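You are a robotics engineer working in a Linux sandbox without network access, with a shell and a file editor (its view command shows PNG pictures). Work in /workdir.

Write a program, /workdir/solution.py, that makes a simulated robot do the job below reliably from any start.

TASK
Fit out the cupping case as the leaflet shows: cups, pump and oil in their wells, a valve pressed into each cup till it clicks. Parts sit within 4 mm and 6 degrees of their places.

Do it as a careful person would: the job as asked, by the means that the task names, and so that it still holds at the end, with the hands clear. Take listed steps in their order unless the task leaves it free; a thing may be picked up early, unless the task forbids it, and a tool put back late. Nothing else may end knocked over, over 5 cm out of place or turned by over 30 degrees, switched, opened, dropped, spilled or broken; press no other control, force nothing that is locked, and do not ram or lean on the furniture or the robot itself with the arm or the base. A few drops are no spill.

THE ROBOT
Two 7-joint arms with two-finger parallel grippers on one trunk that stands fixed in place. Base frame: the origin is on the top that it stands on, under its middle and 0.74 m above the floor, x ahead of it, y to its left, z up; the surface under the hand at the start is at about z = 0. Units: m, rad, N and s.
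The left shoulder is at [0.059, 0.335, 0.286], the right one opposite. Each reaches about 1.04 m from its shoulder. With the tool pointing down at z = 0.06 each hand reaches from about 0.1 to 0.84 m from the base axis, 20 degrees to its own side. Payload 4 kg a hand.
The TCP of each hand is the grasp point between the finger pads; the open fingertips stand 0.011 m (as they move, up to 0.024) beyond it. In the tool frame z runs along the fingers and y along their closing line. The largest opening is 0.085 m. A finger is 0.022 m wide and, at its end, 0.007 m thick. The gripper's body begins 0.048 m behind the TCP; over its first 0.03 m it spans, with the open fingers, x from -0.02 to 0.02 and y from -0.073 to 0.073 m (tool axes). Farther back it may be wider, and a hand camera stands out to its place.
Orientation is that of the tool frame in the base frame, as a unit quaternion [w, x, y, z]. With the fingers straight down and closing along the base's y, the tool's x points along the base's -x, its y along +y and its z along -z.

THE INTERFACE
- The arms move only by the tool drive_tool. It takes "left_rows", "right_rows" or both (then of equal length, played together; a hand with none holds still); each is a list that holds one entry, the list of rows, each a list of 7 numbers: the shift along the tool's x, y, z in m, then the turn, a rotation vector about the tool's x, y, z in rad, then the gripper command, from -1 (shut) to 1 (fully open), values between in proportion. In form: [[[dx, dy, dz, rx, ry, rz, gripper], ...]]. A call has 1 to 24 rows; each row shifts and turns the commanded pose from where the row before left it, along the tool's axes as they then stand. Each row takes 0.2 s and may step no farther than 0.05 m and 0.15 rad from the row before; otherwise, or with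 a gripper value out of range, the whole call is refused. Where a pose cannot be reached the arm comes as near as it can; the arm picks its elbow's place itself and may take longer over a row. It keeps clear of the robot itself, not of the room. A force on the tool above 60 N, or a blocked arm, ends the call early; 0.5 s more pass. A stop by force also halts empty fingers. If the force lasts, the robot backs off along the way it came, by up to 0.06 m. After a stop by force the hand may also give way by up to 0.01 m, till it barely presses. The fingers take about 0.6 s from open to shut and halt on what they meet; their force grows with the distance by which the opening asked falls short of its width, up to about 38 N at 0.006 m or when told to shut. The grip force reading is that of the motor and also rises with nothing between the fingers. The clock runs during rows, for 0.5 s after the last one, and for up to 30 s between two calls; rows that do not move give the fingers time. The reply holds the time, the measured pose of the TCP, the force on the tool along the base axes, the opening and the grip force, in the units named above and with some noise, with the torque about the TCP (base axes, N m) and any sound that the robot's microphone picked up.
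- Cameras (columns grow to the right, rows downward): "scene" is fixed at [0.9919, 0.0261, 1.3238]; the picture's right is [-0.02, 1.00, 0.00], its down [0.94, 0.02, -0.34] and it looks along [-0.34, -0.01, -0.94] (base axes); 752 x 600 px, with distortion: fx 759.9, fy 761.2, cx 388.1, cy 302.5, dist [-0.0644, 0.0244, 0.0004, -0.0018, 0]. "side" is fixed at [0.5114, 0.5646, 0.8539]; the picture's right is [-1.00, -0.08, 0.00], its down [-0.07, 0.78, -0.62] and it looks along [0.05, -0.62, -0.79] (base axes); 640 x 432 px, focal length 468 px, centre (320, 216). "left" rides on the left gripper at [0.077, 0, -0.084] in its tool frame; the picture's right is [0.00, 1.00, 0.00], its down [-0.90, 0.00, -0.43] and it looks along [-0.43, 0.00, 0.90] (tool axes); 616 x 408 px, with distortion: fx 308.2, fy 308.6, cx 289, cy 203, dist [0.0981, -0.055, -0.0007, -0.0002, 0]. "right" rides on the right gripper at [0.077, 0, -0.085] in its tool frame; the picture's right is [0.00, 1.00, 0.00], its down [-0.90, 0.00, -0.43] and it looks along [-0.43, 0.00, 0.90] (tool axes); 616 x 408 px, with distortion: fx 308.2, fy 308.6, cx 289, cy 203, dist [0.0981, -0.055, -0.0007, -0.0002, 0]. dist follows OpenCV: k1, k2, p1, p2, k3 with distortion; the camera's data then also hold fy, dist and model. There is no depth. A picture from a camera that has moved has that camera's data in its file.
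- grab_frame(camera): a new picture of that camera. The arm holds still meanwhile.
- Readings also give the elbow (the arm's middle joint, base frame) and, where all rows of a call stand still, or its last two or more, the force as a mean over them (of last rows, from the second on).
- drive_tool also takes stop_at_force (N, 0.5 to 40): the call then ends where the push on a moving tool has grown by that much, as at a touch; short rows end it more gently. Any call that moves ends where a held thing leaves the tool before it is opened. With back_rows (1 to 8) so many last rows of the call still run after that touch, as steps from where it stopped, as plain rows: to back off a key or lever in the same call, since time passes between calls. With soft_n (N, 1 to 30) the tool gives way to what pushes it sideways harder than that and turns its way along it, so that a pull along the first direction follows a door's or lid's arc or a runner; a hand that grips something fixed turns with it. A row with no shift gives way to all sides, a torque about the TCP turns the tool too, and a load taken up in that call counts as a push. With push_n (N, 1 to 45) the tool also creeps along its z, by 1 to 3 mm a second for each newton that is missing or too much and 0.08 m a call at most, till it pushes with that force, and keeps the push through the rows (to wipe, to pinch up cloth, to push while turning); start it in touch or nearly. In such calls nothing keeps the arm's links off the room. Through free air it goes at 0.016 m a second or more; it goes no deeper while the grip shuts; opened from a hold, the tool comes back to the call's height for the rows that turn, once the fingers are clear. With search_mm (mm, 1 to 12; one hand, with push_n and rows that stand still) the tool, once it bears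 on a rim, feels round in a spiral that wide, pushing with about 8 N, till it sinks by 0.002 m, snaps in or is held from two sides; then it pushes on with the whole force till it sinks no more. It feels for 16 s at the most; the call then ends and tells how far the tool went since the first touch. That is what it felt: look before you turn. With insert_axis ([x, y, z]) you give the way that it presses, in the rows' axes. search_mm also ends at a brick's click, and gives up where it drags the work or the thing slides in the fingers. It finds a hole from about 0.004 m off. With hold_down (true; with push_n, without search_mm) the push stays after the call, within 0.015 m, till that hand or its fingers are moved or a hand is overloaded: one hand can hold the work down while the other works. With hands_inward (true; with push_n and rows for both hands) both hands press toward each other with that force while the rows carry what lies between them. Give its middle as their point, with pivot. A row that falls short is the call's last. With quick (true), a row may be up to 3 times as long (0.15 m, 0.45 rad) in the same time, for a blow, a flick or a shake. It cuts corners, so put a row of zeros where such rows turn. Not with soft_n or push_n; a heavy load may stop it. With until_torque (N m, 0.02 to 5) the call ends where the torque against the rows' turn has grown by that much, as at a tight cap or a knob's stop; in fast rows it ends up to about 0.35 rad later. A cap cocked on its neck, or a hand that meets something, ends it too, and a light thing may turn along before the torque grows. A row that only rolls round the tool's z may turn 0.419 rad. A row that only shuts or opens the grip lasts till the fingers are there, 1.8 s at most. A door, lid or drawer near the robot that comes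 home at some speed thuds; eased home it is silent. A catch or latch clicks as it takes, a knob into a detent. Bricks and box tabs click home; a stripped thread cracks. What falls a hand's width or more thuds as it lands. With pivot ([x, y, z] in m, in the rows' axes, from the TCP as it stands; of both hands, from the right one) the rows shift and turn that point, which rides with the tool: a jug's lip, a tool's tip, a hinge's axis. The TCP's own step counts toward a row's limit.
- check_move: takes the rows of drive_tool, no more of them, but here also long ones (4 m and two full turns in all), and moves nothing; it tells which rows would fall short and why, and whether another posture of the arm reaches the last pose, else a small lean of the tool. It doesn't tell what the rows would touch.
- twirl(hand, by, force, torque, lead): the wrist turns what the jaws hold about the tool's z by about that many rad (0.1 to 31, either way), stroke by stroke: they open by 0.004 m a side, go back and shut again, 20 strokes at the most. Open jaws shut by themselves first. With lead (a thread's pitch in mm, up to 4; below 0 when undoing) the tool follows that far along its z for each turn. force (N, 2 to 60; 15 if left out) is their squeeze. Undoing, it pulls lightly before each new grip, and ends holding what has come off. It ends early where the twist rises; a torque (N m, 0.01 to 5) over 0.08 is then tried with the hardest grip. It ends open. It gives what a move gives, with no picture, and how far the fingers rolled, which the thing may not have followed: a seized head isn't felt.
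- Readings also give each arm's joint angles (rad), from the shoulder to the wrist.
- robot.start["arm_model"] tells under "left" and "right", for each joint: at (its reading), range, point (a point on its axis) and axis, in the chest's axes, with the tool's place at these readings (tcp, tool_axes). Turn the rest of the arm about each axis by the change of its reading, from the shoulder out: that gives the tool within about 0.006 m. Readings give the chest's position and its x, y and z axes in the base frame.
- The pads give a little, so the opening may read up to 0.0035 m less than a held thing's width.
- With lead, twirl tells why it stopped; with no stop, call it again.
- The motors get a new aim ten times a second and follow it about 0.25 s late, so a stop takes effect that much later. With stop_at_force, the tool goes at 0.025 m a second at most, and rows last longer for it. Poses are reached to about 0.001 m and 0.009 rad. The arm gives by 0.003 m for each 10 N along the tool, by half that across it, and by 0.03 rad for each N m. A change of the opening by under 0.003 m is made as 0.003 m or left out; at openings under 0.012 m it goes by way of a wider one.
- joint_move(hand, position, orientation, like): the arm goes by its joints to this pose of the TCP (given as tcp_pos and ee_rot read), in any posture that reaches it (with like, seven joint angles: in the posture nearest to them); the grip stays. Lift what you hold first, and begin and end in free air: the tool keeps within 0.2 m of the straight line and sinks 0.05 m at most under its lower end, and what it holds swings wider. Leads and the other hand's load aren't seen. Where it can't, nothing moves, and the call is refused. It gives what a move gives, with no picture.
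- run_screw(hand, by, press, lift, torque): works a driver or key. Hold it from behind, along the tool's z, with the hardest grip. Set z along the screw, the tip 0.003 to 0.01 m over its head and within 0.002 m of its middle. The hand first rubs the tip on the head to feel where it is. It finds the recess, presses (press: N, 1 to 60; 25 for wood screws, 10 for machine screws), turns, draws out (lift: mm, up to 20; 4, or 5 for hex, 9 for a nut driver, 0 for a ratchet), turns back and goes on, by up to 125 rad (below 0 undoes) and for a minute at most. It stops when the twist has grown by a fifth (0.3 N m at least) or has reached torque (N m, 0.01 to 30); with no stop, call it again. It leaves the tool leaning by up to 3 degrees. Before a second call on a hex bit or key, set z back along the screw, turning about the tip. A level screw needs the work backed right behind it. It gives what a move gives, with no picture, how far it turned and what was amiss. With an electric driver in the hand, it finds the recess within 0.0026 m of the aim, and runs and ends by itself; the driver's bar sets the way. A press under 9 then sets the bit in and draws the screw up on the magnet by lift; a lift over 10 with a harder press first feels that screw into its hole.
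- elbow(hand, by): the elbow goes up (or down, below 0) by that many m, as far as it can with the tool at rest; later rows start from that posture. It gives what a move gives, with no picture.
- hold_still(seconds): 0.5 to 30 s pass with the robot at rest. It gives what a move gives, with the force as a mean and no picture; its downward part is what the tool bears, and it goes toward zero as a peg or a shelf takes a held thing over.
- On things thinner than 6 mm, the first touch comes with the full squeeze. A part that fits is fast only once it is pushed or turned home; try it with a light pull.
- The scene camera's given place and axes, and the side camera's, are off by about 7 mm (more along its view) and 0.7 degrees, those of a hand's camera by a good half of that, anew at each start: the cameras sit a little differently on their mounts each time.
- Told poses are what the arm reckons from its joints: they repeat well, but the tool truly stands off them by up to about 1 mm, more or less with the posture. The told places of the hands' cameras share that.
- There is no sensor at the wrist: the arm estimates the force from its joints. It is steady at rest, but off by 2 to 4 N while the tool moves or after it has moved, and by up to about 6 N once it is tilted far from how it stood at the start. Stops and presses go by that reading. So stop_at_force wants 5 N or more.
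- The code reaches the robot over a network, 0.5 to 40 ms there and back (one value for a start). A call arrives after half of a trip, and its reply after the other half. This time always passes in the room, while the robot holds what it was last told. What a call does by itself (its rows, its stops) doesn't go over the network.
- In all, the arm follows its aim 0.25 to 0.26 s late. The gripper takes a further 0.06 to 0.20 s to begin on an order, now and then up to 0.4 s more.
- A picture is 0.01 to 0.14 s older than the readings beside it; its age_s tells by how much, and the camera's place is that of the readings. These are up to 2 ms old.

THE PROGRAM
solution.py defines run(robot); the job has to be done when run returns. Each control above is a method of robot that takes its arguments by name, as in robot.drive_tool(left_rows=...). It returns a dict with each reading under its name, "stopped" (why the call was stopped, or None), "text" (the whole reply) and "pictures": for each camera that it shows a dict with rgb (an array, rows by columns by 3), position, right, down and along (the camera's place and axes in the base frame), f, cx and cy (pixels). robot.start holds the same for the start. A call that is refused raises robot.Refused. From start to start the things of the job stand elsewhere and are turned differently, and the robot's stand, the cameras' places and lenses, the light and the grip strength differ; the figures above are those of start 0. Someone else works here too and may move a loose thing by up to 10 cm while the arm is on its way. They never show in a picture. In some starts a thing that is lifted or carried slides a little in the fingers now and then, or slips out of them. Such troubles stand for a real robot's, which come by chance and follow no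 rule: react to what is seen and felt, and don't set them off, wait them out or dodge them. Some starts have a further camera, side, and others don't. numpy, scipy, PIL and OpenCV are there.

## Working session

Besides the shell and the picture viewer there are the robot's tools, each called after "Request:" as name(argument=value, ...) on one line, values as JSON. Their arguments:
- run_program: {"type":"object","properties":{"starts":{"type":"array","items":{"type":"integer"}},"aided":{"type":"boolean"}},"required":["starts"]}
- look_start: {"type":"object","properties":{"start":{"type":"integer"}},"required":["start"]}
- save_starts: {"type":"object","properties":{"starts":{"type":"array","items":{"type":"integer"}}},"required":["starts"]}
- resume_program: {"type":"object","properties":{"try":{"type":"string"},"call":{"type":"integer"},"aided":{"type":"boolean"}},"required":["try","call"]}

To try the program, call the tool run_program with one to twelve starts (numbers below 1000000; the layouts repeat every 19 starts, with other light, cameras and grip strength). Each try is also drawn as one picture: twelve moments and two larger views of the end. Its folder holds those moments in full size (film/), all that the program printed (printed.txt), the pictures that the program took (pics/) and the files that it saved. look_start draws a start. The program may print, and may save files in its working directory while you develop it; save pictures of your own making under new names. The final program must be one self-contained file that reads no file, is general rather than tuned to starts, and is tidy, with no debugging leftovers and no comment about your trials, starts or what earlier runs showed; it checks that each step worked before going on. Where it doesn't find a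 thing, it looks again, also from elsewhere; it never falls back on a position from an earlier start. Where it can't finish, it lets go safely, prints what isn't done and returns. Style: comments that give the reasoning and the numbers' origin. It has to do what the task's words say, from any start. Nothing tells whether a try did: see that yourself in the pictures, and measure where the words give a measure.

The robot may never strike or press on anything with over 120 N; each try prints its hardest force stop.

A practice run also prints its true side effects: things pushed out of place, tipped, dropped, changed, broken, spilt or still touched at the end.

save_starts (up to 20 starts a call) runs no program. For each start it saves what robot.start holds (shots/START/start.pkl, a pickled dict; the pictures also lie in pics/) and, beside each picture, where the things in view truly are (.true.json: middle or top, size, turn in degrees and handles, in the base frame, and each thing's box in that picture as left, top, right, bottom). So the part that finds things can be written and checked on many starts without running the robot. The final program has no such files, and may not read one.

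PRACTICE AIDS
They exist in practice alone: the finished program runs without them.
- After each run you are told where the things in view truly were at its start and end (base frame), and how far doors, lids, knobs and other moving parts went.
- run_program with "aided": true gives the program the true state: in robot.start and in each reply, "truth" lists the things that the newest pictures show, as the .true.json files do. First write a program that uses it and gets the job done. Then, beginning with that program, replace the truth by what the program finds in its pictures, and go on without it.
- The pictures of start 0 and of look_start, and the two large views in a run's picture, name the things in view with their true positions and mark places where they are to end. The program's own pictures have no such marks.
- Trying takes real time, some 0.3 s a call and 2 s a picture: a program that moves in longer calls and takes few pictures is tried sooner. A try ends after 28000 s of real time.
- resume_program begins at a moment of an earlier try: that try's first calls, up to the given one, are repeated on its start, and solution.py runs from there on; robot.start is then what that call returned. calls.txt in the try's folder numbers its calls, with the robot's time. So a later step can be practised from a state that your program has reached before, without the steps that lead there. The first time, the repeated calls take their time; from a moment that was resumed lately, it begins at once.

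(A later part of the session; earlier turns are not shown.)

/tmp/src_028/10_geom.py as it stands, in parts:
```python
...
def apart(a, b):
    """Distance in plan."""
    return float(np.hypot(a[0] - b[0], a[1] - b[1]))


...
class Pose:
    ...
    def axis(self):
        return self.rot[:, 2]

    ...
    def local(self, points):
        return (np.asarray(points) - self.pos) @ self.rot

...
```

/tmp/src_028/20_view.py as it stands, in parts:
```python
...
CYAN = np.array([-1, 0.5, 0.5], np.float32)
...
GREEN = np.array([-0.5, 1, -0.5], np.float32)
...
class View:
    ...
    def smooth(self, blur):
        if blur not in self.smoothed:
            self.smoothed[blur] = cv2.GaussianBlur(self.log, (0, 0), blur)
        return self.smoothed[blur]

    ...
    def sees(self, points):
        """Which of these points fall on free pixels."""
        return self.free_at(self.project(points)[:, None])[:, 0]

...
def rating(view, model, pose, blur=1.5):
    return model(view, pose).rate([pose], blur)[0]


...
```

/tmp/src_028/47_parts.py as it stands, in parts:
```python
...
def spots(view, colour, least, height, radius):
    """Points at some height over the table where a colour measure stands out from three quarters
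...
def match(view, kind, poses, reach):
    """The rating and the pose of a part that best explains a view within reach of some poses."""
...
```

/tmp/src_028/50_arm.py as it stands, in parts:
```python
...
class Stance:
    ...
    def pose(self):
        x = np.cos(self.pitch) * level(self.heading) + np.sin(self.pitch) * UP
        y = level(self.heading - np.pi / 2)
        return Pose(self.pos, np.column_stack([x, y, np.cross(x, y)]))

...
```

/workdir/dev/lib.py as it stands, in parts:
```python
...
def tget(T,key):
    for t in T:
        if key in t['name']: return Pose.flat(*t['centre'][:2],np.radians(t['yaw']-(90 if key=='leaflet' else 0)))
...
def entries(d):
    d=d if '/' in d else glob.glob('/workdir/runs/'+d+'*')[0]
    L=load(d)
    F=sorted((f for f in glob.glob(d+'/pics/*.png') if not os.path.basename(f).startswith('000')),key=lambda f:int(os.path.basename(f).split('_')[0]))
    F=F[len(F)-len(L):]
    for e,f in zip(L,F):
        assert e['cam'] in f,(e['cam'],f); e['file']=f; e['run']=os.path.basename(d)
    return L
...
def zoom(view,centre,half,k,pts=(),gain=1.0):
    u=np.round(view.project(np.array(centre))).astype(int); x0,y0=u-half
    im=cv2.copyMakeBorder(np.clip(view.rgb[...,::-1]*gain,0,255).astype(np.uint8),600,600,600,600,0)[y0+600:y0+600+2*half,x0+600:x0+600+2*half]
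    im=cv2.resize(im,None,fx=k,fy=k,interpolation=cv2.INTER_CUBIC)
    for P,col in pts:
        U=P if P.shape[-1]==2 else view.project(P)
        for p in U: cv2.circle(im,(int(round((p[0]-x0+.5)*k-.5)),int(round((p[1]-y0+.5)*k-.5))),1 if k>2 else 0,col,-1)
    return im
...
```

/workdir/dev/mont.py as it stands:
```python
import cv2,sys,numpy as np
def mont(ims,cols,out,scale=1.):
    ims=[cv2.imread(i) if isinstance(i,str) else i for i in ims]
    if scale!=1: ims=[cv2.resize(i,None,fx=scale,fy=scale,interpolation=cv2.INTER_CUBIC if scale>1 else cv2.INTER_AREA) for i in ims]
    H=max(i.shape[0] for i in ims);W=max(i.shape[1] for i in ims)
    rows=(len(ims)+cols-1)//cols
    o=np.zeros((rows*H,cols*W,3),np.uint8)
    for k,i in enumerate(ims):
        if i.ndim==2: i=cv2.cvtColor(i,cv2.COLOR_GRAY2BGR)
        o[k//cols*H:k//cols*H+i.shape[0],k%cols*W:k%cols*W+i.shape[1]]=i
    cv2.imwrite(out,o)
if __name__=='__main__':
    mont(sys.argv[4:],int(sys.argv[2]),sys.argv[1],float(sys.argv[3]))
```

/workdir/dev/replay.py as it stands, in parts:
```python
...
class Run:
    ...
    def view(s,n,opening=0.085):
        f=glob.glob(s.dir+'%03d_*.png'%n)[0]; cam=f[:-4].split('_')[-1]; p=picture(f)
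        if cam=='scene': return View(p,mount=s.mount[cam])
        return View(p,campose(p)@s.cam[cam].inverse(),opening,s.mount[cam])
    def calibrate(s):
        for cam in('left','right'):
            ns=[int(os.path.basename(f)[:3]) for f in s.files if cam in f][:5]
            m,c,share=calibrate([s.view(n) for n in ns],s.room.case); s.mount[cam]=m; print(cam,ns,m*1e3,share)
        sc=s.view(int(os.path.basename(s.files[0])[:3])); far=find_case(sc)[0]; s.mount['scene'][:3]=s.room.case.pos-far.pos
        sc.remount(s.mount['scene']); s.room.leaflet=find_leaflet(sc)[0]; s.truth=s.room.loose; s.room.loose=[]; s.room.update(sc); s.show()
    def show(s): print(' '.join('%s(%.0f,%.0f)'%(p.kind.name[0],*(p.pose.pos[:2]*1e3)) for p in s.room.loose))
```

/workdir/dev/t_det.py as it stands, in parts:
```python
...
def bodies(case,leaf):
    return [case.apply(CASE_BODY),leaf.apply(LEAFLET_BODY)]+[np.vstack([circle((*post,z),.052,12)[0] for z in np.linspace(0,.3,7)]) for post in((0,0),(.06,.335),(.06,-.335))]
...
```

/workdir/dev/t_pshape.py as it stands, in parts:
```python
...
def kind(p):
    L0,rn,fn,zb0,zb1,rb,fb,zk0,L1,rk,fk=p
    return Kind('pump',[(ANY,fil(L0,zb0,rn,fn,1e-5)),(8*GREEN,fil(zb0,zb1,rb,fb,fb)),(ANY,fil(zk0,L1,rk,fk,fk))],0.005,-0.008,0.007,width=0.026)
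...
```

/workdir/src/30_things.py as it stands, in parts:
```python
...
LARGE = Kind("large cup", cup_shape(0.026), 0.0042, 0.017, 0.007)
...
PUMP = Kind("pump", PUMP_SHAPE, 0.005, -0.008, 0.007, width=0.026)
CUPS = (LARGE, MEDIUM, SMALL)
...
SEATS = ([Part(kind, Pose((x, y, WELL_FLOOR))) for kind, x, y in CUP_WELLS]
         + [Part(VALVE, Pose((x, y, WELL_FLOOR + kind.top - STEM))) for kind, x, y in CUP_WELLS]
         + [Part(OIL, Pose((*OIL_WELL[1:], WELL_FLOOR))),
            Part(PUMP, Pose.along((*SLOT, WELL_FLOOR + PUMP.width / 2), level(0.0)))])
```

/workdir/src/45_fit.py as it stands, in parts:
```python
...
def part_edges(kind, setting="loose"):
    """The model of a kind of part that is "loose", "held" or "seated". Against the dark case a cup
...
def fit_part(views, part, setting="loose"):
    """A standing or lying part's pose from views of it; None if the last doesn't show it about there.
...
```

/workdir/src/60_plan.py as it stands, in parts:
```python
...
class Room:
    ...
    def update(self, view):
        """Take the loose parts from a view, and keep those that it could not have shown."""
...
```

View /workdir/v/a.png

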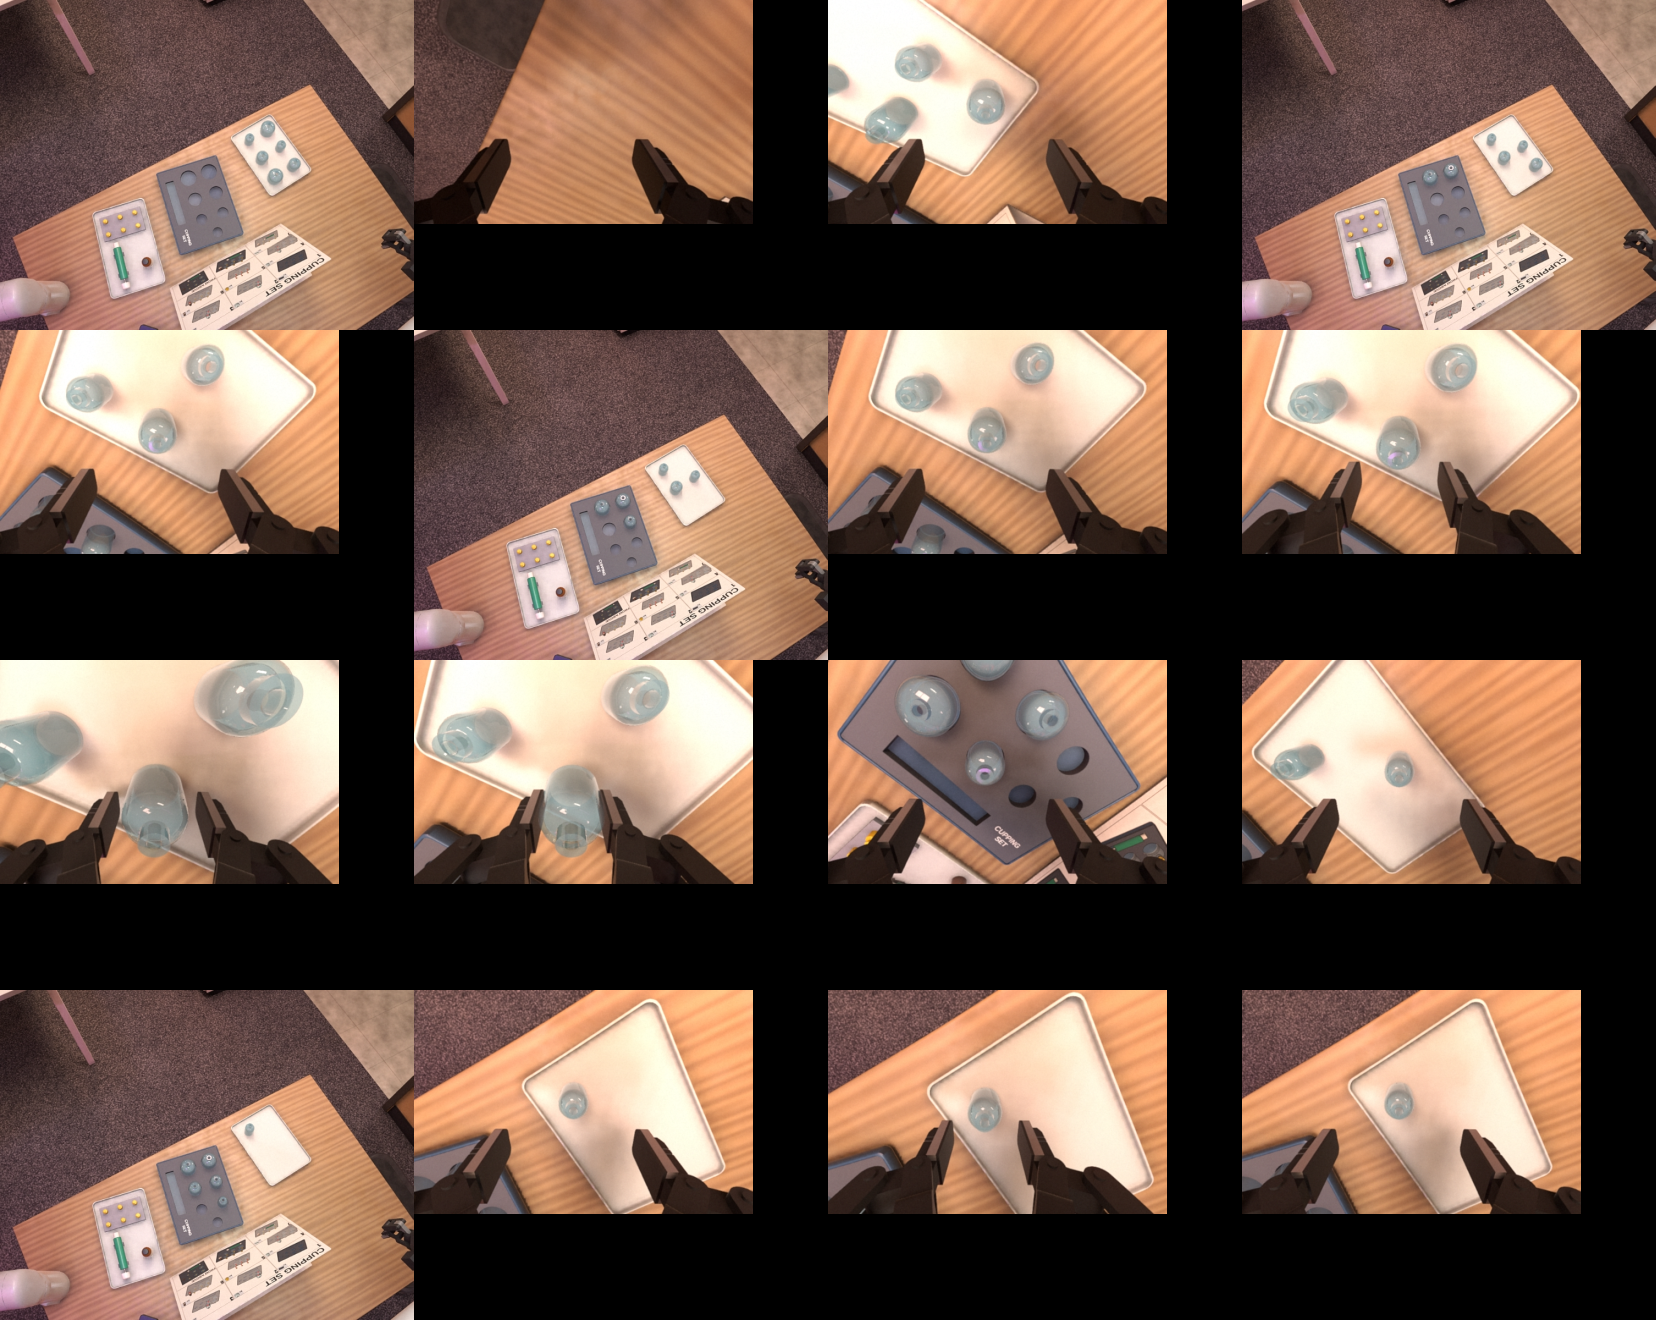

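```bash
cd /workdir; cat > /tmp/a.py <<'E'
import sys; sys.path.insert(0,'/workdir/dev')
from replay import *
r=Run('031',148); r.calibrate(); room=r.room
ims=[]
for n in (107,114,139,145,169):
    v=r.view(n)
    sp=spots(v,CYAN,0.06,0.03,0.02)
    for p in r.truth:
        if p.kind in CUPS and p.kind is not LARGE and v.sees(np.vstack(p.bodies())).mean()>0.8:
            d=min(apart(s,p.pose.pos) for s in sp)
            print(n,p.kind.name,p.pose.pos,'spot %.0f'%(d*1e3),['%.2f'%match(v,k,[p.pose],0.016)[0] for k in CUPS])
    if n in(107,139):
        for w in (CYAN,):
            im=v.smooth(1)@w; ims+= [v.rgb[...,::-1].astype(np.uint8),np.clip((im+0.25)*600,0,255).astype(np.uint8)]
mont(ims,2,'v/a.png')
v=r.view(107); print(v.rgb[100:200:10,300]); print(v.rgb[190,290:370:4])
E
python3 /tmp/a.py; cat dev/t_det.py
```

```text
left [12, 16, 19, 23, 26] [-2.205   0.6011  3.8045 -4.3498 -4.8798  4.4452] 0.9641763625229639
right [33, 36, 40, 43, 47] [-2.5075  0.9214  0.3765 -1.6859 -0.4329 -2.0857] 0.9713055954088953
p(207,154) v(315,187) v(287,228) v(324,253) v(352,212) v(380,170) v(343,145) o(241,74) m(692,-302) l(632,-250) m(684,-190) m(794,-182) s(739,-131) s(746,-244) m(551,-685)
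107 medium cup [ 0.691 -0.305  0.004] spot 12 ['0.18', '0.30', '0.23']
107 medium cup [ 0.685 -0.192  0.004] spot 9 ['0.14', '0.33', '0.42']
107 small cup [ 0.744 -0.245  0.004] spot 84 ['0.07', '0.11', '0.09']
114 medium cup [ 0.691 -0.305  0.004] spot 11 ['0.18', '0.48', '0.27']
114 medium cup [ 0.685 -0.192  0.004] spot 9 ['0.24', '0.49', '0.41']
114 small cup [ 0.744 -0.245  0.004] spot 86 ['0.08', '0.10', '0.26']
139 medium cup [ 0.691 -0.305  0.004] spot 17 ['0.17', '0.12', '0.19']
139 medium cup [ 0.685 -0.192  0.004] spot 9 ['0.20', '0.38', '0.27']
139 small cup [ 0.744 -0.245  0.004] spot 80 ['0.10', '0.10', '0.33']
139 small cup [ 0.739 -0.132  0.004] spot 12 ['0.14', '0.17', '0.23']
145 medium cup [ 0.691 -0.305  0.004] spot 19 ['0.17', '0.15', '0.22']
145 medium cup [ 0.685 -0.192  0.004] spot 10 ['0.22', '0.53', '0.25']
145 small cup [ 0.744 -0.245  0.004] spot 13 ['0.12', '0.14', '0.48']
145 small cup [ 0.739 -0.132  0.004] spot 10 ['0.23', '0.19', '0.25']
169 medium cup [ 0.691 -0.305  0.004] spot 78 ['0.08', '0.06', '0.07']
169 small cup [ 0.744 -0.245  0.004] spot 7 ['0.14', '0.22', '0.54']
169 small cup [ 0.739 -0.132  0.004] spot 6 ['0.25', '0.23', '0.45']
[[220. 179. 155.]
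 [254. 215. 187.]
 [255. 233. 202.]
 [254. 232. 201.]
 [255. 230. 198.]
 [209. 189. 174.]
 [178. 165. 153.]
 [170. 164. 156.]
 [180. 177. 170.]
 [179. 180. 173.]]
[[183. 179. 170.]
 [184. 183. 176.]
 [179. 181. 173.]
 [178. 178. 172.]
 [171. 173. 173.]
 [165. 173. 168.]
 [147. 152. 149.]
 [152. 145. 138.]
 [195. 169. 156.]
 [203. 168. 154.]
 [211. 175. 158.]
 [221. 182. 165.]
 [226. 188. 167.]
 [228. 191. 170.]
 [226. 188. 167.]
 [213. 176. 155.]
 [182. 144. 128.]
 [197. 159. 138.]
 [214. 176. 150.]
 [152. 109.  85.]]
import sys,time; sys.path.insert(0,'/workdir/dev')
from lib import *
import lib
from collections import defaultdict
R=defaultdict(list); N=[]; lib.tag=lambda *a:N.append(a)
def bodies(case,leaf):
    return [case.apply(CASE_BODY),leaf.apply(LEAFLET_BODY)]+[np.vstack([circle((*post,z),.052,12)[0] for z in np.linspace(0,.3,7)]) for post in((0,0),(.06,.335),(.06,-.335))]
def check(v,T,key,name):
    N.clear(); t=time.time(); F=find_parts(v); R['time',key,''].append((time.time()-t,0))
    C=[n for n in N if n[0]=='cand']; used=set()
    for p in T:
        c=[n for n in C if apart(n[3].pos,p.pose.pos)<.015]; used|={id(n) for n in c}
        if v.sees(np.vstack(p.bodies())).mean()<0.9: continue
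        if not c: print(name,'MISS',p.kind.name,p.pose.pos); continue
        n=max(c,key=lambda n:n[2]); R[p.kind.name[-3:],key,'T'].append((n[2],apart(n[3].pos,p.pose.pos)))
        if n[1]!=p.kind.name or n[2]<.3 or p.kind is PUMP and n[3].axis@p.pose.axis<.99: print(name,'BAD',p.kind.name,p.pose.pos,n[1],np.round(n[4],2),round(n[3].axis@p.pose.axis,2))
        if p.kind in CUPS: R['cup margin',key,''].append((sorted(n[4])[-1]-sorted(n[4])[-2],0))
    for n in C:
        if id(n) not in used:
            R[n[1][-3:],key,'F'].append((n[2],0))
            if n[2]>(.36 if n[1] in('oil','pump') else .45): print(name,'FALSE',n[1],round(n[2],2),n[3].pos,v.project(n[3].pos).round())
for r in sys.argv[1:]:
    L=entries('runs/'+r); tc=tget(L[0]['truth'],'case'); tl=Pose(*L[20]['leaflet'])
    for i,e in enumerate(L):
        if e['tag'] not in('','look'): continue
        v=cv(e); case,leaf=tc,tl
        if e['cam']=='scene':
            c,_=find_case(v); v.pos=v.pos+tc.pos-c.pos; leaf,_=find_leaflet(v)
        v=v.without(bodies(case,leaf)+[b for i,t in e['placed'].items() for b in Part(KINDS[t[0]],tc@Pose(t[1],t[2])).bodies()])
        T=[p for p in map(tpart,e['truth']) if p and case_gaps(tc,p.pose.pos[None]*(1,1,0))[0]>0]
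        check(v,T,'scene' if e['cam']=='scene' else e['tag'],'%s:%d'%(r,i))
for k in sorted(R):
    a=np.array(R[k]); print(k,len(a),np.percentile(a[:,0],[0,10,50,90,100]).round(2),*(['dist',(np.percentile(a[:,1],[50,90,100])*1e3).round(1)] if k[2]=='T' else []))
```

View /workdir/v/a.png

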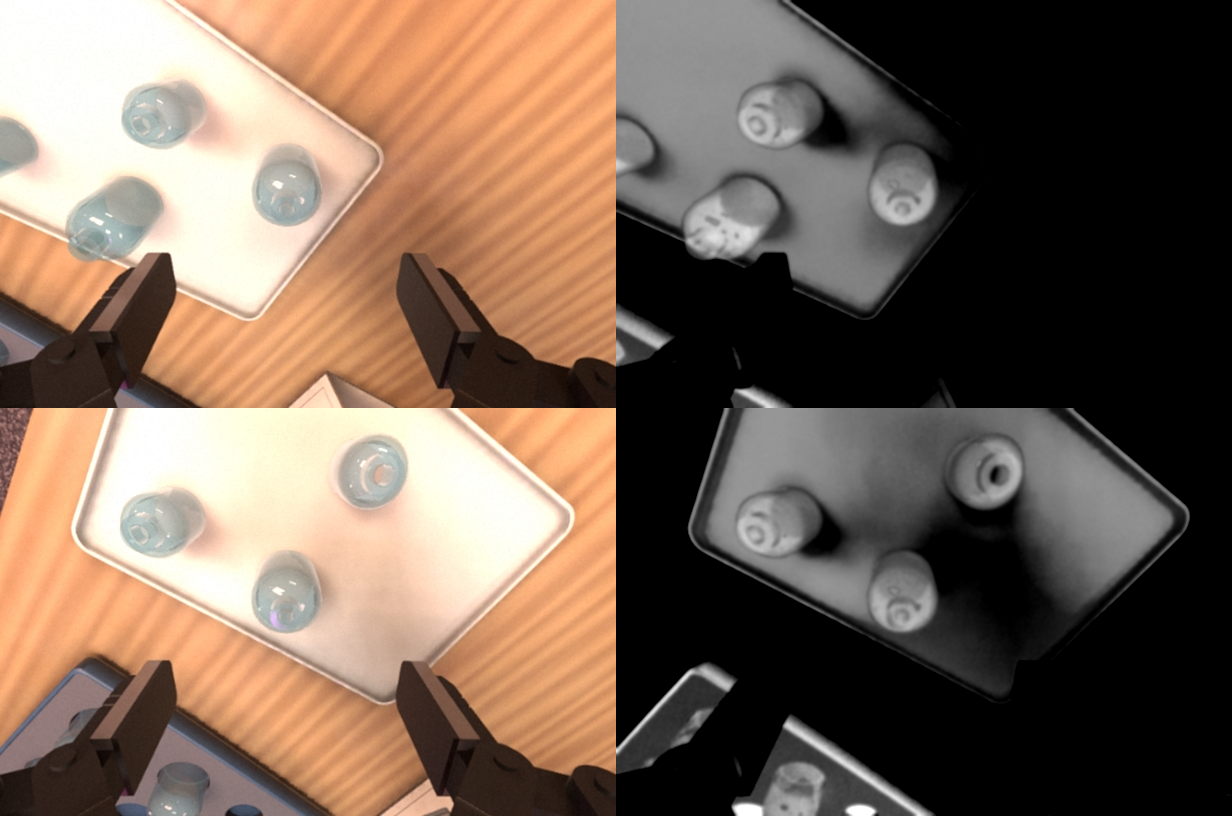

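```bash
cd /workdir; nproc; free -g | head -2; ls -d runs/0[12]*/log.pkl | sed 's/runs.//;s/.log.pkl//' | tr '\n' ' '; cat dev/hook.py; grep -n "tag(" src/*.py; python3 - <<'E'
import sys; sys.path.insert(0,'/workdir/dev')
from lib import *
L=entries('runs/027_start135'); e=L[14]; print({k:(type(v).__name__) for k,v in e.items()}); print([ (x['tag'],x['cam'][0]) for x in L[:30]])
E
```

```text
2
               total        used        free      shared  buff/cache   available
Mem:               3           0           3           0           0           3
010_start0 011_start0 012_start0 013_start0 014_start1 014_start10 014_start2 014_start5 015_start101 015_start102 016_start101 016_start102 017_start103 017_start104 017_start106 017_start107 017_start108 017_start109 018_start107 019_start103 019_start104 019_start107 019_start110 020_start104 020_start111 020_start112 020_start113 020_start114 020_start115 020_start116 020_start118 021_start104 022_start119 022_start120 022_start121 022_start122 022_start123 022_start124 022_start125 022_start126 022_start127 022_start128 022_start129 022_start130 023_start10 023_start13 023_start2 023_start5 024_start116 024_start122 024_start125 024_start142 025_start125 027_start131 027_start132 027_start133 027_start134 027_start135 027_start136 027_start137 027_start138 027_start139 027_start140 027_start141 027_start145 028_start138 029_start143 029_start144 
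# ---- dev hook ----
import pickle, sys, time, traceback
_LOG, _CALLS, _S = [], [], dict(tag="", job=None, truth=None, clock=0.0, n=0, seen={})
np.set_printoptions(suppress=True, precision=3, linewidth=200, floatmode="maxprec")
def _vinfo(arm):
    try:
        near = lambda key: min([t for t in _S["truth"] if key in t["name"]], key=lambda t: apart(t["centre"], arm.pose.pos))
        v, u = near("cup valve"), near("vacuum")
        return "v%d/%d c%d" % (v["centre"][2] * 1e3, v["tilt"], u["tilt"])
    except Exception: return ""
def tag(t, *more):
    if not more: _S["tag"] = t
def note_placed(*a): pass
def note(*a):
    print("[%d %.0f]" % (_S["n"], _S["clock"]), *[round(float(x), 4) if isinstance(x, (float, np.floating)) else x for x in a], file=_S["out"]); _S["out"].flush()
class _Spy:
    def __init__(self, robot): self._r = robot; self.start = robot.start; self.Refused = robot.Refused
    def __getattr__(self, name):
        def call(**k):
            r = getattr(self._r, name)(**k)
            _S["n"] += 1; _S["clock"] = r.get("clock", _S["clock"]); _S["truth"] = r.get("truth", _S["truth"]); _S.get("watch", len)(r)
            ex = {a: b for a, b in r.items() if not a.startswith(("left_", "right_", "chest")) and a not in ("text", "stopped", "clock", "truth", "pictures", "taken") and "joints allow" not in a}
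            if ex and name != "check_move" and not all("changed by as much" in str(b) or a == "heard" and b == "snap" for a, b in ex.items()): note("   reply", ex)
            if name != "grab_frame":
                _CALLS.append(dict(n=_S["n"], name=name, k=k, r={a: b for a, b in r.items() if a not in ("text", "pictures")}))
            else:
                job = _S["job"]; cam = k["camera"]; arm = {a.name: a for a in job.arms}.get(cam); room = job.room
                pr = lambda p: (p.kind.name, p.pose.pos.copy(), p.pose.rot.copy())
                _LOG.append(dict(n=_S["n"], tag=_S["tag"], cam=cam, pic={a: b for a, b in r["pictures"][cam].items() if a != "rgb"}, truth=r.get("truth"),
                                 p=arm and arm.pose.pos.copy(), R=arm and arm.pose.rot.copy(), w=arm and arm.opening, mount=arm and arm.mount.copy(),
                                 load=arm and arm.load and pr(arm.load), placed={SEATS.index(s): pr(s) for s in room.placed},
                                 loose=[pr(p) for p in room.loose], case=room.case and (room.case.pos, room.case.rot), leaflet=room.leaflet and (room.leaflet.pos, room.leaflet.rot)))
            return r
        return call
_init = Job.__init__
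def _init2(self, robot): _S["job"] = self; _init(self, robot)
Job.__init__ = _init2
_vinit = View.__init__
def _vinit2(self, *a, **k): _vinit(self, *a, **k); self.truth = _S["truth"]
View.__init__ = _vinit2
_run = run
def run(robot):
    _S["out"] = open("out.txt", "w"); t0 = time.time()
    try: _run(_Spy(robot))
    except Exception:
        traceback.print_exc(file=_S["out"]); print("CRASH")
    note("END real %.0f s, cpu %.0f s" % (time.time() - t0, time.process_time()))
    pickle.dump(_LOG, open("log.pkl", "wb")); pickle.dump(_CALLS, open("calls.pkl", "wb"))
src/47_parts.py:44:        tag("pump", [(result[0], result[1]) for result in results])
src/47_parts.py:67:            tag("cand", kind.name, sure, pose, [o[0] for o in options])
src/70_job.py:153:            tag("look")
src/70_job.py:190:        tag("above")
src/70_job.py:193:        tag("around")
src/70_job.py:205:        tag("lifted")
src/70_job.py:241:            tag("over")
src/70_job.py:306:        tag("relay")
src/70_job.py:328:                tag("placed")
src/70_job.py:372:        tag("trouble")
src/70_job.py:411:            tag("audit")
{'n': 'int', 'tag': 'str', 'cam': 'str', 'pic': 'dict', 'truth': 'list', 'p': 'ndarray', 'R': 'ndarray', 'w': 'float', 'mount': 'ndarray', 'load': 'tuple', 'placed': 'dict', 'loose': 'list', 'case': 'tuple', 'leaflet': 'tuple', 'file': 'str', 'run': 'str'}
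[('', 's'), ('', 'l'), ('', 'l'), ('', 'l'), ('', 'l'), ('', 'l'), ('', 'r'), ('', 'r'), ('', 'r'), ('', 'r'), ('', 'r'), ('look', 'r'), ('above', 'r'), ('around', 'r'), ('lifted', 'r'), ('over', 'r'), ('placed', 'r'), ('look', 'r'), ('above', 'r'), ('around', 'r'), ('lifted', 'r'), ('over', 'r'), ('placed', 'r'), ('look', 'r'), ('above', 'r'), ('around', 'r'), ('lifted', 'r'), ('over', 'r'), ('placed', 'r'), ('look', 'r')]
```

```bash
cd /workdir; cat > /tmp/a.py <<'E'
import glob,cv2,numpy as np,os
out=[]
for d in sorted(glob.glob('/workdir/runs/0[1-3]*')):
    F=sorted(glob.glob(d+'/pics/*.png'))[4:]
    if len(F)<60: continue
    fr={}
    for f in F:
        im=cv2.imread(f)[::4,::4]; fr.setdefault(f[:-4].split('_')[-1][0],[]).append((im.max(-1)>=253).mean())
    m={k:max(v) for k,v in fr.items()}
    if max(m.values())>0.03: out.append(os.path.basename(d)+' '+' '.join('%s%.0f'%(k,v*100) for k,v in m.items()))
print('\n'.join(out))
E
python3 /tmp/a.py
P=runs/031_start150/pics; python3 dev/mont.py v/a.png 3 0.7 $P/407_right.png $P/412_right.png $P/416_right.png $P/420_scene.png $P/424_right.png $P/428_right.png $P/433_scene.png $P/437_right.png $P/441_right.png
```

```text
014_start5 s0 l5 r15
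016_start102 s0 l0 r4
017_start109 s0 l11 r23
020_start111 s0 l11 r0
020_start114 s0 l4 r0
020_start118 s0 l4 r12
022_start119 s0 l6 r0
022_start120 s0 l8 r0
022_start124 s0 l5 r38
022_start126 s0 l3 r0
022_start128 s0 l16 r0
023_start5 s0 l5 r19
027_start132 s0 l0 r7
027_start133 s0 l0 r4
029_start144 s2 l0 r7
030_start144 s2 l1 r14
031_start146 s0 l5 r14
031_start148 s5 l12 r39
031_start150 s0 l13 r5
031_start151 s0 l0 r11
031_start156 s3 l0 r25
```

View /workdir/v/a.png

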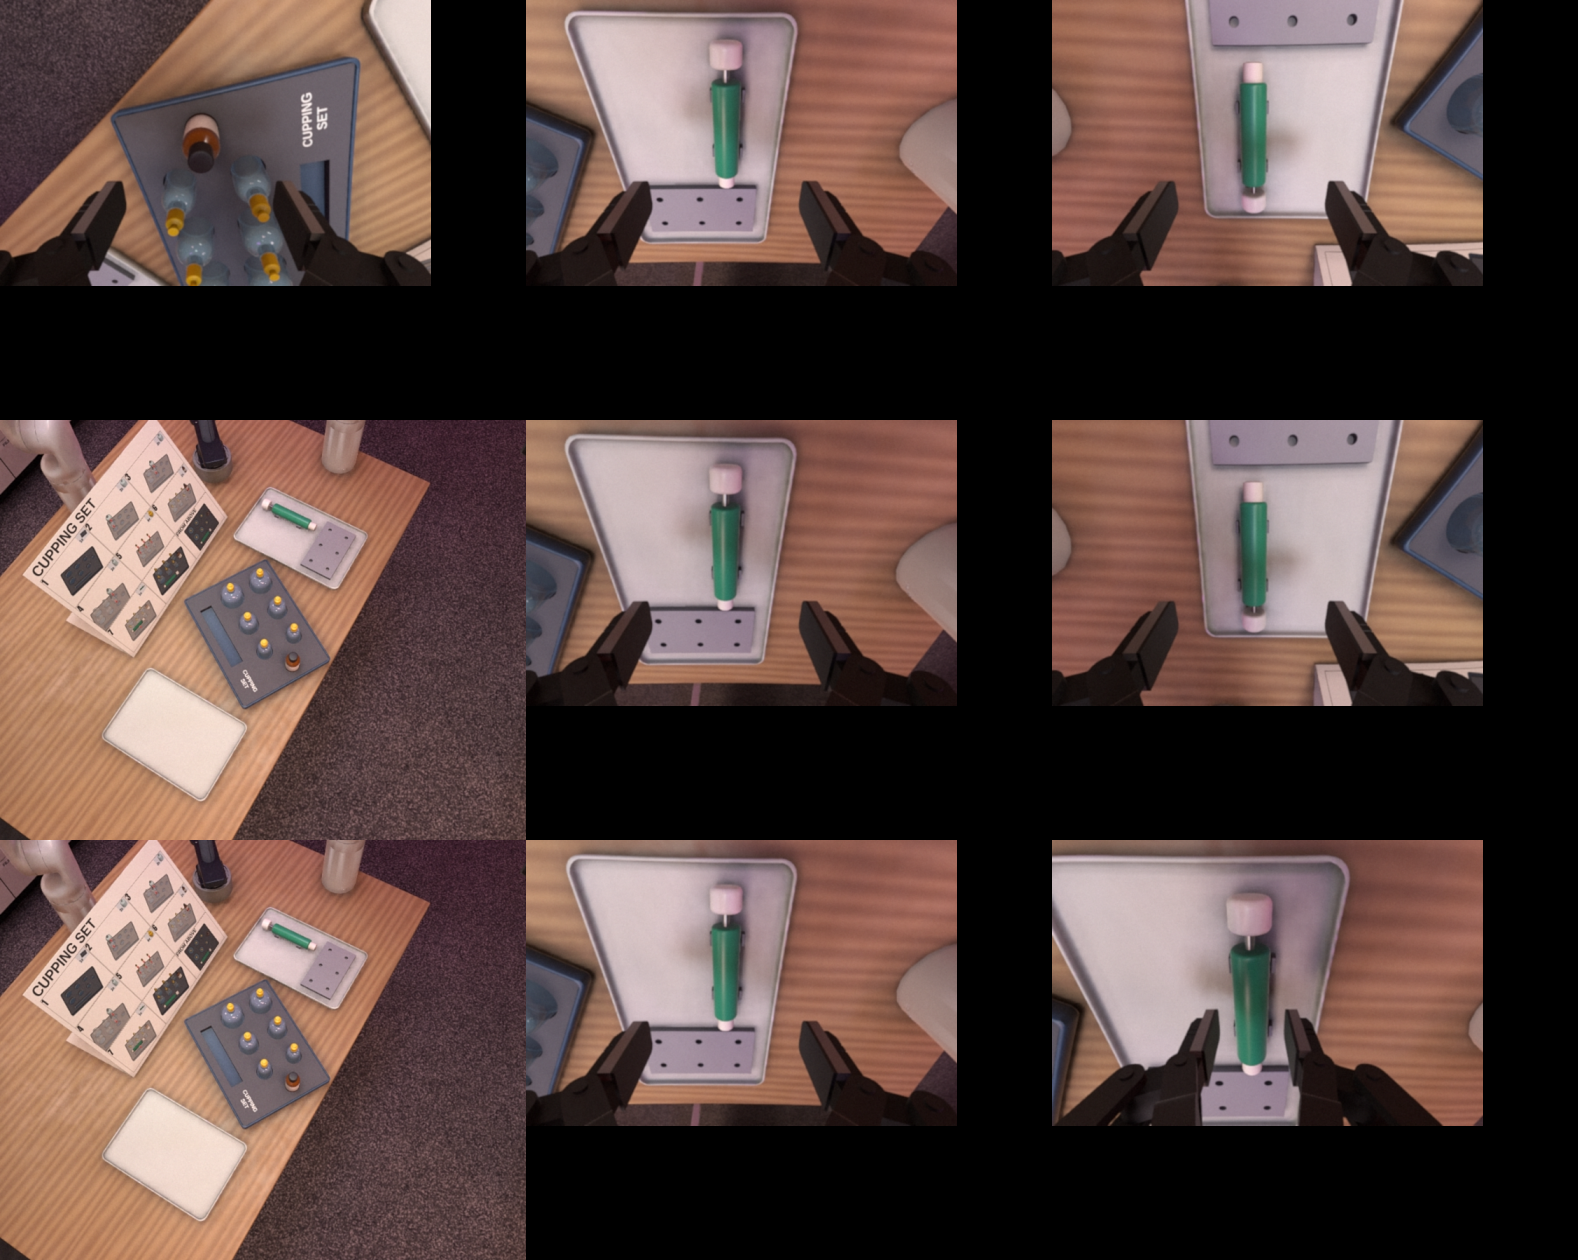

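```bash
cd /workdir; cat > /tmp/a.py <<'E'
import sys; sys.path.insert(0,'/workdir/dev')
from replay import *
import lib
N=[]; lib.tag=lambda *a:N.append(a)
r=Run('031',150); r.calibrate(); room=r.room
P=[p for p in r.truth if p.kind is PUMP][0]; print(P.pose.pos,P.pose.axis)
room.placed=SEATS[:13]
ims=[]
for n in (412,416,420,424,428,433,437):
    v=r.view(n); N.clear(); room.loose=[]; room.update(v); print(n,end=' '); r.show()
    for a in N:
        if a[0]=='pump': print('   ',[(round(s,2),round(p.axis@P.pose.axis,3),(P.pose.local(p.pos)*1e3).round(1).tolist()) for s,p in a[1]])
    print('    at truth',[round(rating(v,part_edges(PUMP),P.pose,b),2) for b in (1.5,3)], 'fit',(lambda f:f and (P.pose.local(f.pos)*1e3).round(1))(fit_part([v],P)))
    if n in(412,416): ims.append(zoom(v,P.pose.pos,130,3,[(part_edges(PUMP)(v,P.pose).pixels,(0,0,255))]))
mont(ims,2,'v/a.png')
E
python3 /tmp/a.py
```

```text
left [12, 16, 19, 23, 26] [ 2.0105  1.9204 -3.9522 -0.5137 -1.3827  3.3781] 0.9780461031833151
right [34, 37, 41, 44, 48] [ 2.155   2.1466 -4.0339  2.9186  5.7063  1.6596] 0.9703629703629704
v(335,233) v(304,200) v(268,235) v(300,268) v(339,166) v(371,198) o(239,96) l(541,-327) m(633,-309) l(745,-195) m(632,-196) s(689,-252) s(688,-139)
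[0.208 0.15  0.017] [-0.7071 -0.7071  0.    ]
412 p(217,159)
    [(np.float64(0.25), np.float64(-0.994), [-0.7, -0.0, -18.2]), (np.float64(0.3), np.float64(-0.996), [-1.3, -0.0, -22.0]), (np.float64(0.38), np.float64(0.999), [1.0, -0.0, -3.2]), (np.float64(0.41), np.float64(-1.0), [0.2, -0.0, -12.7])]
    at truth [np.float64(0.55), np.float64(0.63)] fit [ 0.2 -0.8  0.3]
416 
    at truth [np.float64(0.55), np.float64(0.64)] fit [-0.1 -1.1  1. ]
420 p(205,147)
    [(np.float64(0.6), np.float64(1.0), [0.1, -0.0, 3.8]), (np.float64(0.59), np.float64(1.0), [0.1, -0.0, 3.8]), (np.float64(0.52), np.float64(-1.0), [-0.1, 0.0, -10.3]), (np.float64(0.52), np.float64(-1.0), [-0.2, -0.0, -9.7])]
    at truth [np.float64(0.56), np.float64(0.62)] fit [0.6 0.8 3.1]
424 p(217,159)
    [(np.float64(0.3), np.float64(-0.996), [-1.1, -0.0, -22.0]), (np.float64(0.25), np.float64(-0.993), [-1.3, -0.0, -17.7]), (np.float64(0.34), np.float64(0.996), [1.7, -0.0, -0.7]), (np.float64(0.41), np.float64(-1.0), [0.1, -0.0, -12.3])]
    at truth [np.float64(0.55), np.float64(0.64)] fit [ 0.1 -0.9  0.2]
428 
    at truth [np.float64(0.53), np.float64(0.63)] fit [-0.1 -1.2  1.1]
433 p(205,147)
    [(np.float64(0.6), np.float64(1.0), [0.1, -0.0, 3.8]), (np.float64(0.59), np.float64(1.0), [0.1, -0.0, 3.8]), (np.float64(0.52), np.float64(-1.0), [-0.1, 0.0, -10.0]), (np.float64(0.52), np.float64(-1.0), [-0.2, -0.0, -9.2])]
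    at truth [np.float64(0.56), np.float64(0.62)] fit [0.6 0.8 3.2]
437 p(208,150)
    [(np.float64(0.3), np.float64(-0.996), [-1.4, -0.0, -22.0]), (np.float64(0.26), np.float64(-0.994), [-1.8, -0.0, -15.5]), (np.float64(0.55), np.float64(1.0), [-0.0, -0.0, 0.7]), (np.float64(0.41), np.float64(-1.0), [0.1, -0.1, -12.3])]
    at truth [np.float64(0.54), np.float64(0.63)] fit [-0.  -0.8  0.4]
```

View /workdir/v/a.png

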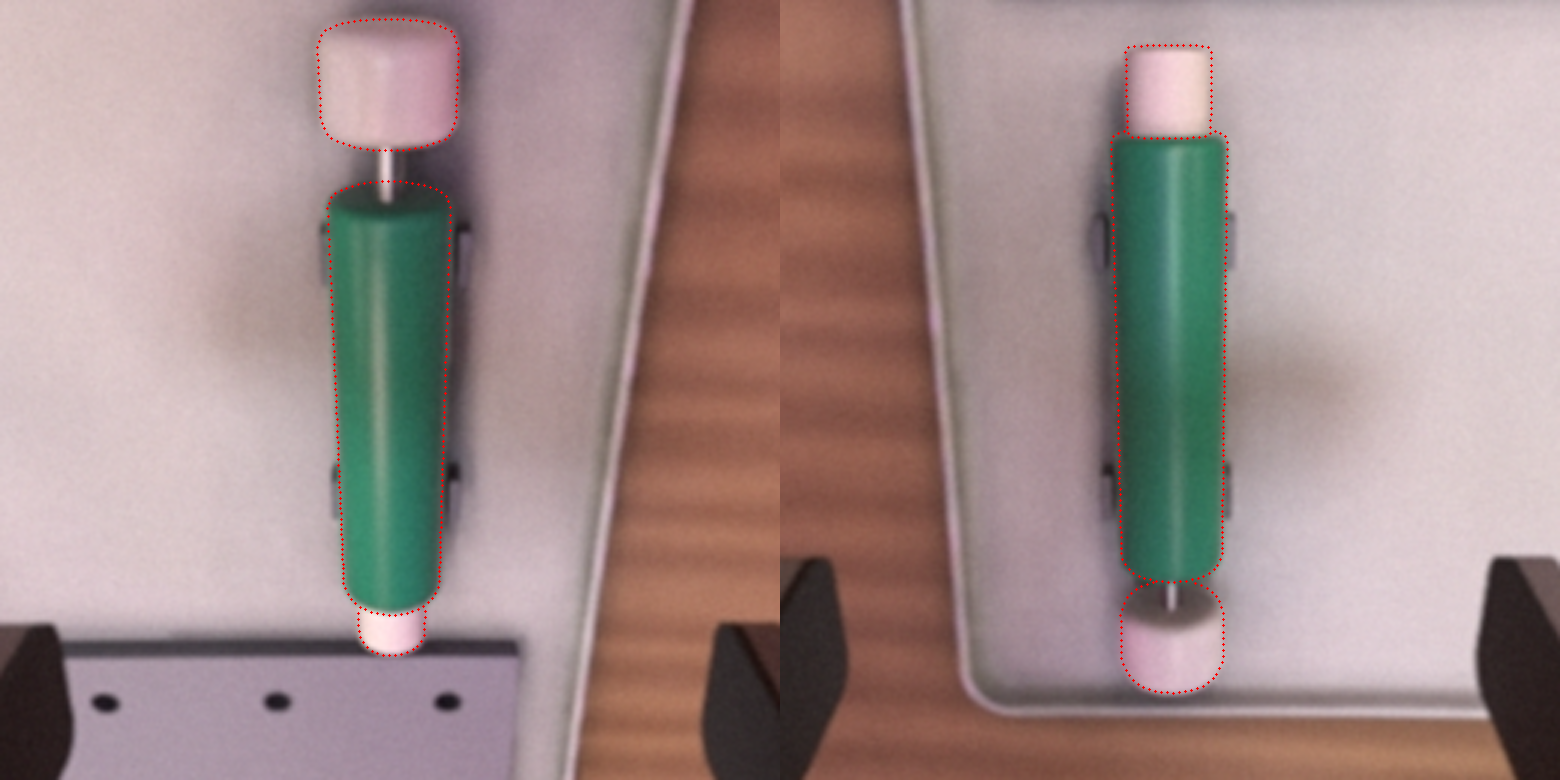

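```bash
cd /workdir; cat > /tmp/a.py <<'E'
import sys; sys.path.insert(0,'/workdir/dev')
from replay import *
import lib
r=Run('031',150); r.calibrate(); room=r.room
P=[p for p in r.truth if p.kind is PUMP][0]; print(room.leaflet.pos,room.leaflet.rot[:,0],tget(r.T,'leaflet').pos)
fp=lib.find_parts; V=[]
lib.find_parts=lambda v:(V.append(v),fp(v))[1]
ims=[]
for n in (7,416):
    room.placed=SEATS[:13] if n>7 else []
    v=r.view(n); room.loose=[]; room.update(v); v=V[-1]
    print(n,[s.round(3) for s in spots(v,GREEN,0.0,0.017,0.016)][:4],[s.round(3) for s in spots(v,GREEN,0.12,0.017,0.016)])
    ims+=[(v.rgb[...,::-1]*(0.4+0.6*v.free[...,None])).astype(np.uint8),np.clip((v.smooth(1)@GREEN+0.2)*300,0,255).astype(np.uint8)]
mont(ims,2,'v/a.png',0.8)
E
python3 /tmp/a.py; cat src/47_parts.py
```

```text
left [12, 16, 19, 23, 26] [ 2.0105  1.9204 -3.9522 -0.5137 -1.3827  3.3781] 0.9780461031833151
right [34, 37, 41, 44, 48] [ 2.155   2.1466 -4.0339  2.9186  5.7063  1.6596] 0.9703629703629704
v(335,233) v(304,200) v(268,235) v(300,268) v(339,166) v(371,198) o(239,96) l(541,-327) m(633,-309) l(745,-195) m(632,-196) s(689,-252) s(688,-139)
[ 0.257 -0.215  0.   ] [0.6672 0.7449 0.    ] [ 0.253 -0.213  0.   ]
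7 [array([0.335, 0.232, 0.017]), array([0.3  , 0.267, 0.017]), array([0.37 , 0.197, 0.017]), array([0.302, 0.2  , 0.017])] [array([0.335, 0.232, 0.017]), array([0.3  , 0.267, 0.017]), array([0.37 , 0.197, 0.017]), array([0.302, 0.2  , 0.017]), array([0.34 , 0.165, 0.017]), array([0.268, 0.235, 0.017])]
416 [array([0.212, 0.152, 0.017]), array([0.258, 0.267, 0.017]), array([0.125, 0.127, 0.017]), array([0.218, 0.31 , 0.017])] []
# ----------------------------------------------------------------------------------------------
# Finding the loose parts
# ----------------------------------------------------------------------------------------------

# For each family of parts: the colour measure in which its plainest piece stands out, by how much
# at least (half of the usual), where on the axis that piece is, and about its radius.
MARKS = (((PUMP,), GREEN, 0.12, 0.0, 0.016), ((VALVE,), YELLOW, 0.35, 0.017, 0.007),
         ((OIL,), -LIGHT, 0.2, 0.068, 0.010), (CUPS, CYAN, 0.06, 0.026, 0.02))


def spots(view, colour, least, height, radius):
    """Points at some height over the table where a colour measure stands out from three quarters
    of a ring round them, the clearest first."""
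    step = 0.0025
    xs, ys = np.arange(0.0, 0.95, step), np.arange(-0.75, 0.75, step)
    points = grid(xs, ys, [height]).reshape(len(xs), len(ys), 3)
    pixels = view.project(points)
    free = view.free_at(pixels).astype(np.float32)
    plan, weight = (cv2.GaussianBlur(image, (0, 0), radius / 2 / step)
                    for image in (view.sample(view.smooth(1) @ colour, pixels) * free, free))
    plan = np.where(weight > 0.5, plan / (weight + 1e-6), -9)
    peaks = np.argwhere((plan > -9) & (plan == cv2.dilate(plan, np.ones((2 * int(radius / step) + 1,) * 2))))
    ring = np.round(circle(np.zeros(3), 2 * radius / step, 12)[0][:, :2]).astype(int)
    around = np.sort(plan[tuple(np.clip(peaks[:, None] + ring, 0, np.array(plan.shape) - 1).T)], 0)
    seen = (around > -9).sum(0)
    contrast = (plan[tuple(peaks.T)] - around[-1 - seen // 4, np.arange(len(peaks))]) * (seen > 5)
    return [points[tuple(peaks[k])] for k in np.argsort(-contrast)[:16] if contrast[k] > least]


def match(view, kind, poses, reach):
    """The rating and the pose of a part that best explains a view within reach of some poses."""
    model, size = part_edges(kind), pixel_size(view, poses[0].pos)
    step = max(reach / 6, size)
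    blur = max(2, round(1.2 * step / size))
    poses = [shifting(pose)(search(view, model, shifting(pose), shifts(reach, step), blur)) for pose in poses]

    def settle(pose):
        pose = shifting(pose)(refine([view], model, shifting(pose), (0.004, 0.004, 0.0002, 0.1), (blur + 2, 3, 2))[0])
        return rating(view, model, pose), pose

    results = [settle(pose) for pose in sorted(poses, key=lambda pose: -rating(view, model, pose, blur))[:3]]
    if kind is PUMP:
        results.append(settle(reversed_pump(max(results, key=lambda result: result[0])[1])))
        tag("pump", [(result[0], result[1]) for result in results])
    return max(results, key=lambda result: result[0])


def reversed_pump(pose):
    """The pose of a pump whose barrel lies in the same place, but the other way round."""
    return Pose.along(pose.apply((0, 0, -0.011)), -pose.axis)


def find_parts(view):
    """The parts in a view. Real ones rate 0.4 to 0.7; a tray's corner can pass for half a cup."""
    found = []
    for kinds, colour, least, along, radius in MARKS:
        floor = RACK_TOP if kinds == (VALVE,) else TRAY_TOP
        for spot in spots(view, colour, least, floor + (along or PUMP.width / 2), radius):
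            if any(part.gaps(spot[None])[0] < 0.003 for _, part in found):
                continue
            if kinds == (PUMP,):
                poses, reach = [Pose.along(spot, level(yaw)) for yaw in np.arange(0, 2 * np.pi, np.pi / 10)], 0.036
            else:
                poses, reach = [Pose(spot - along * UP)], radius * 0.5 + 0.006
            options = [(*match(view, kind, poses, reach), kind) for kind in kinds]
            sure, pose, kind = max(options, key=lambda option: option[0])
            tag("cand", kind.name, sure, pose, [o[0] for o in options])
            if sure > (0.36 if kind in (OIL, PUMP) else 0.45):
                found.append((sure, Part(kind, pose)))
    return [part for _, part in found]
```

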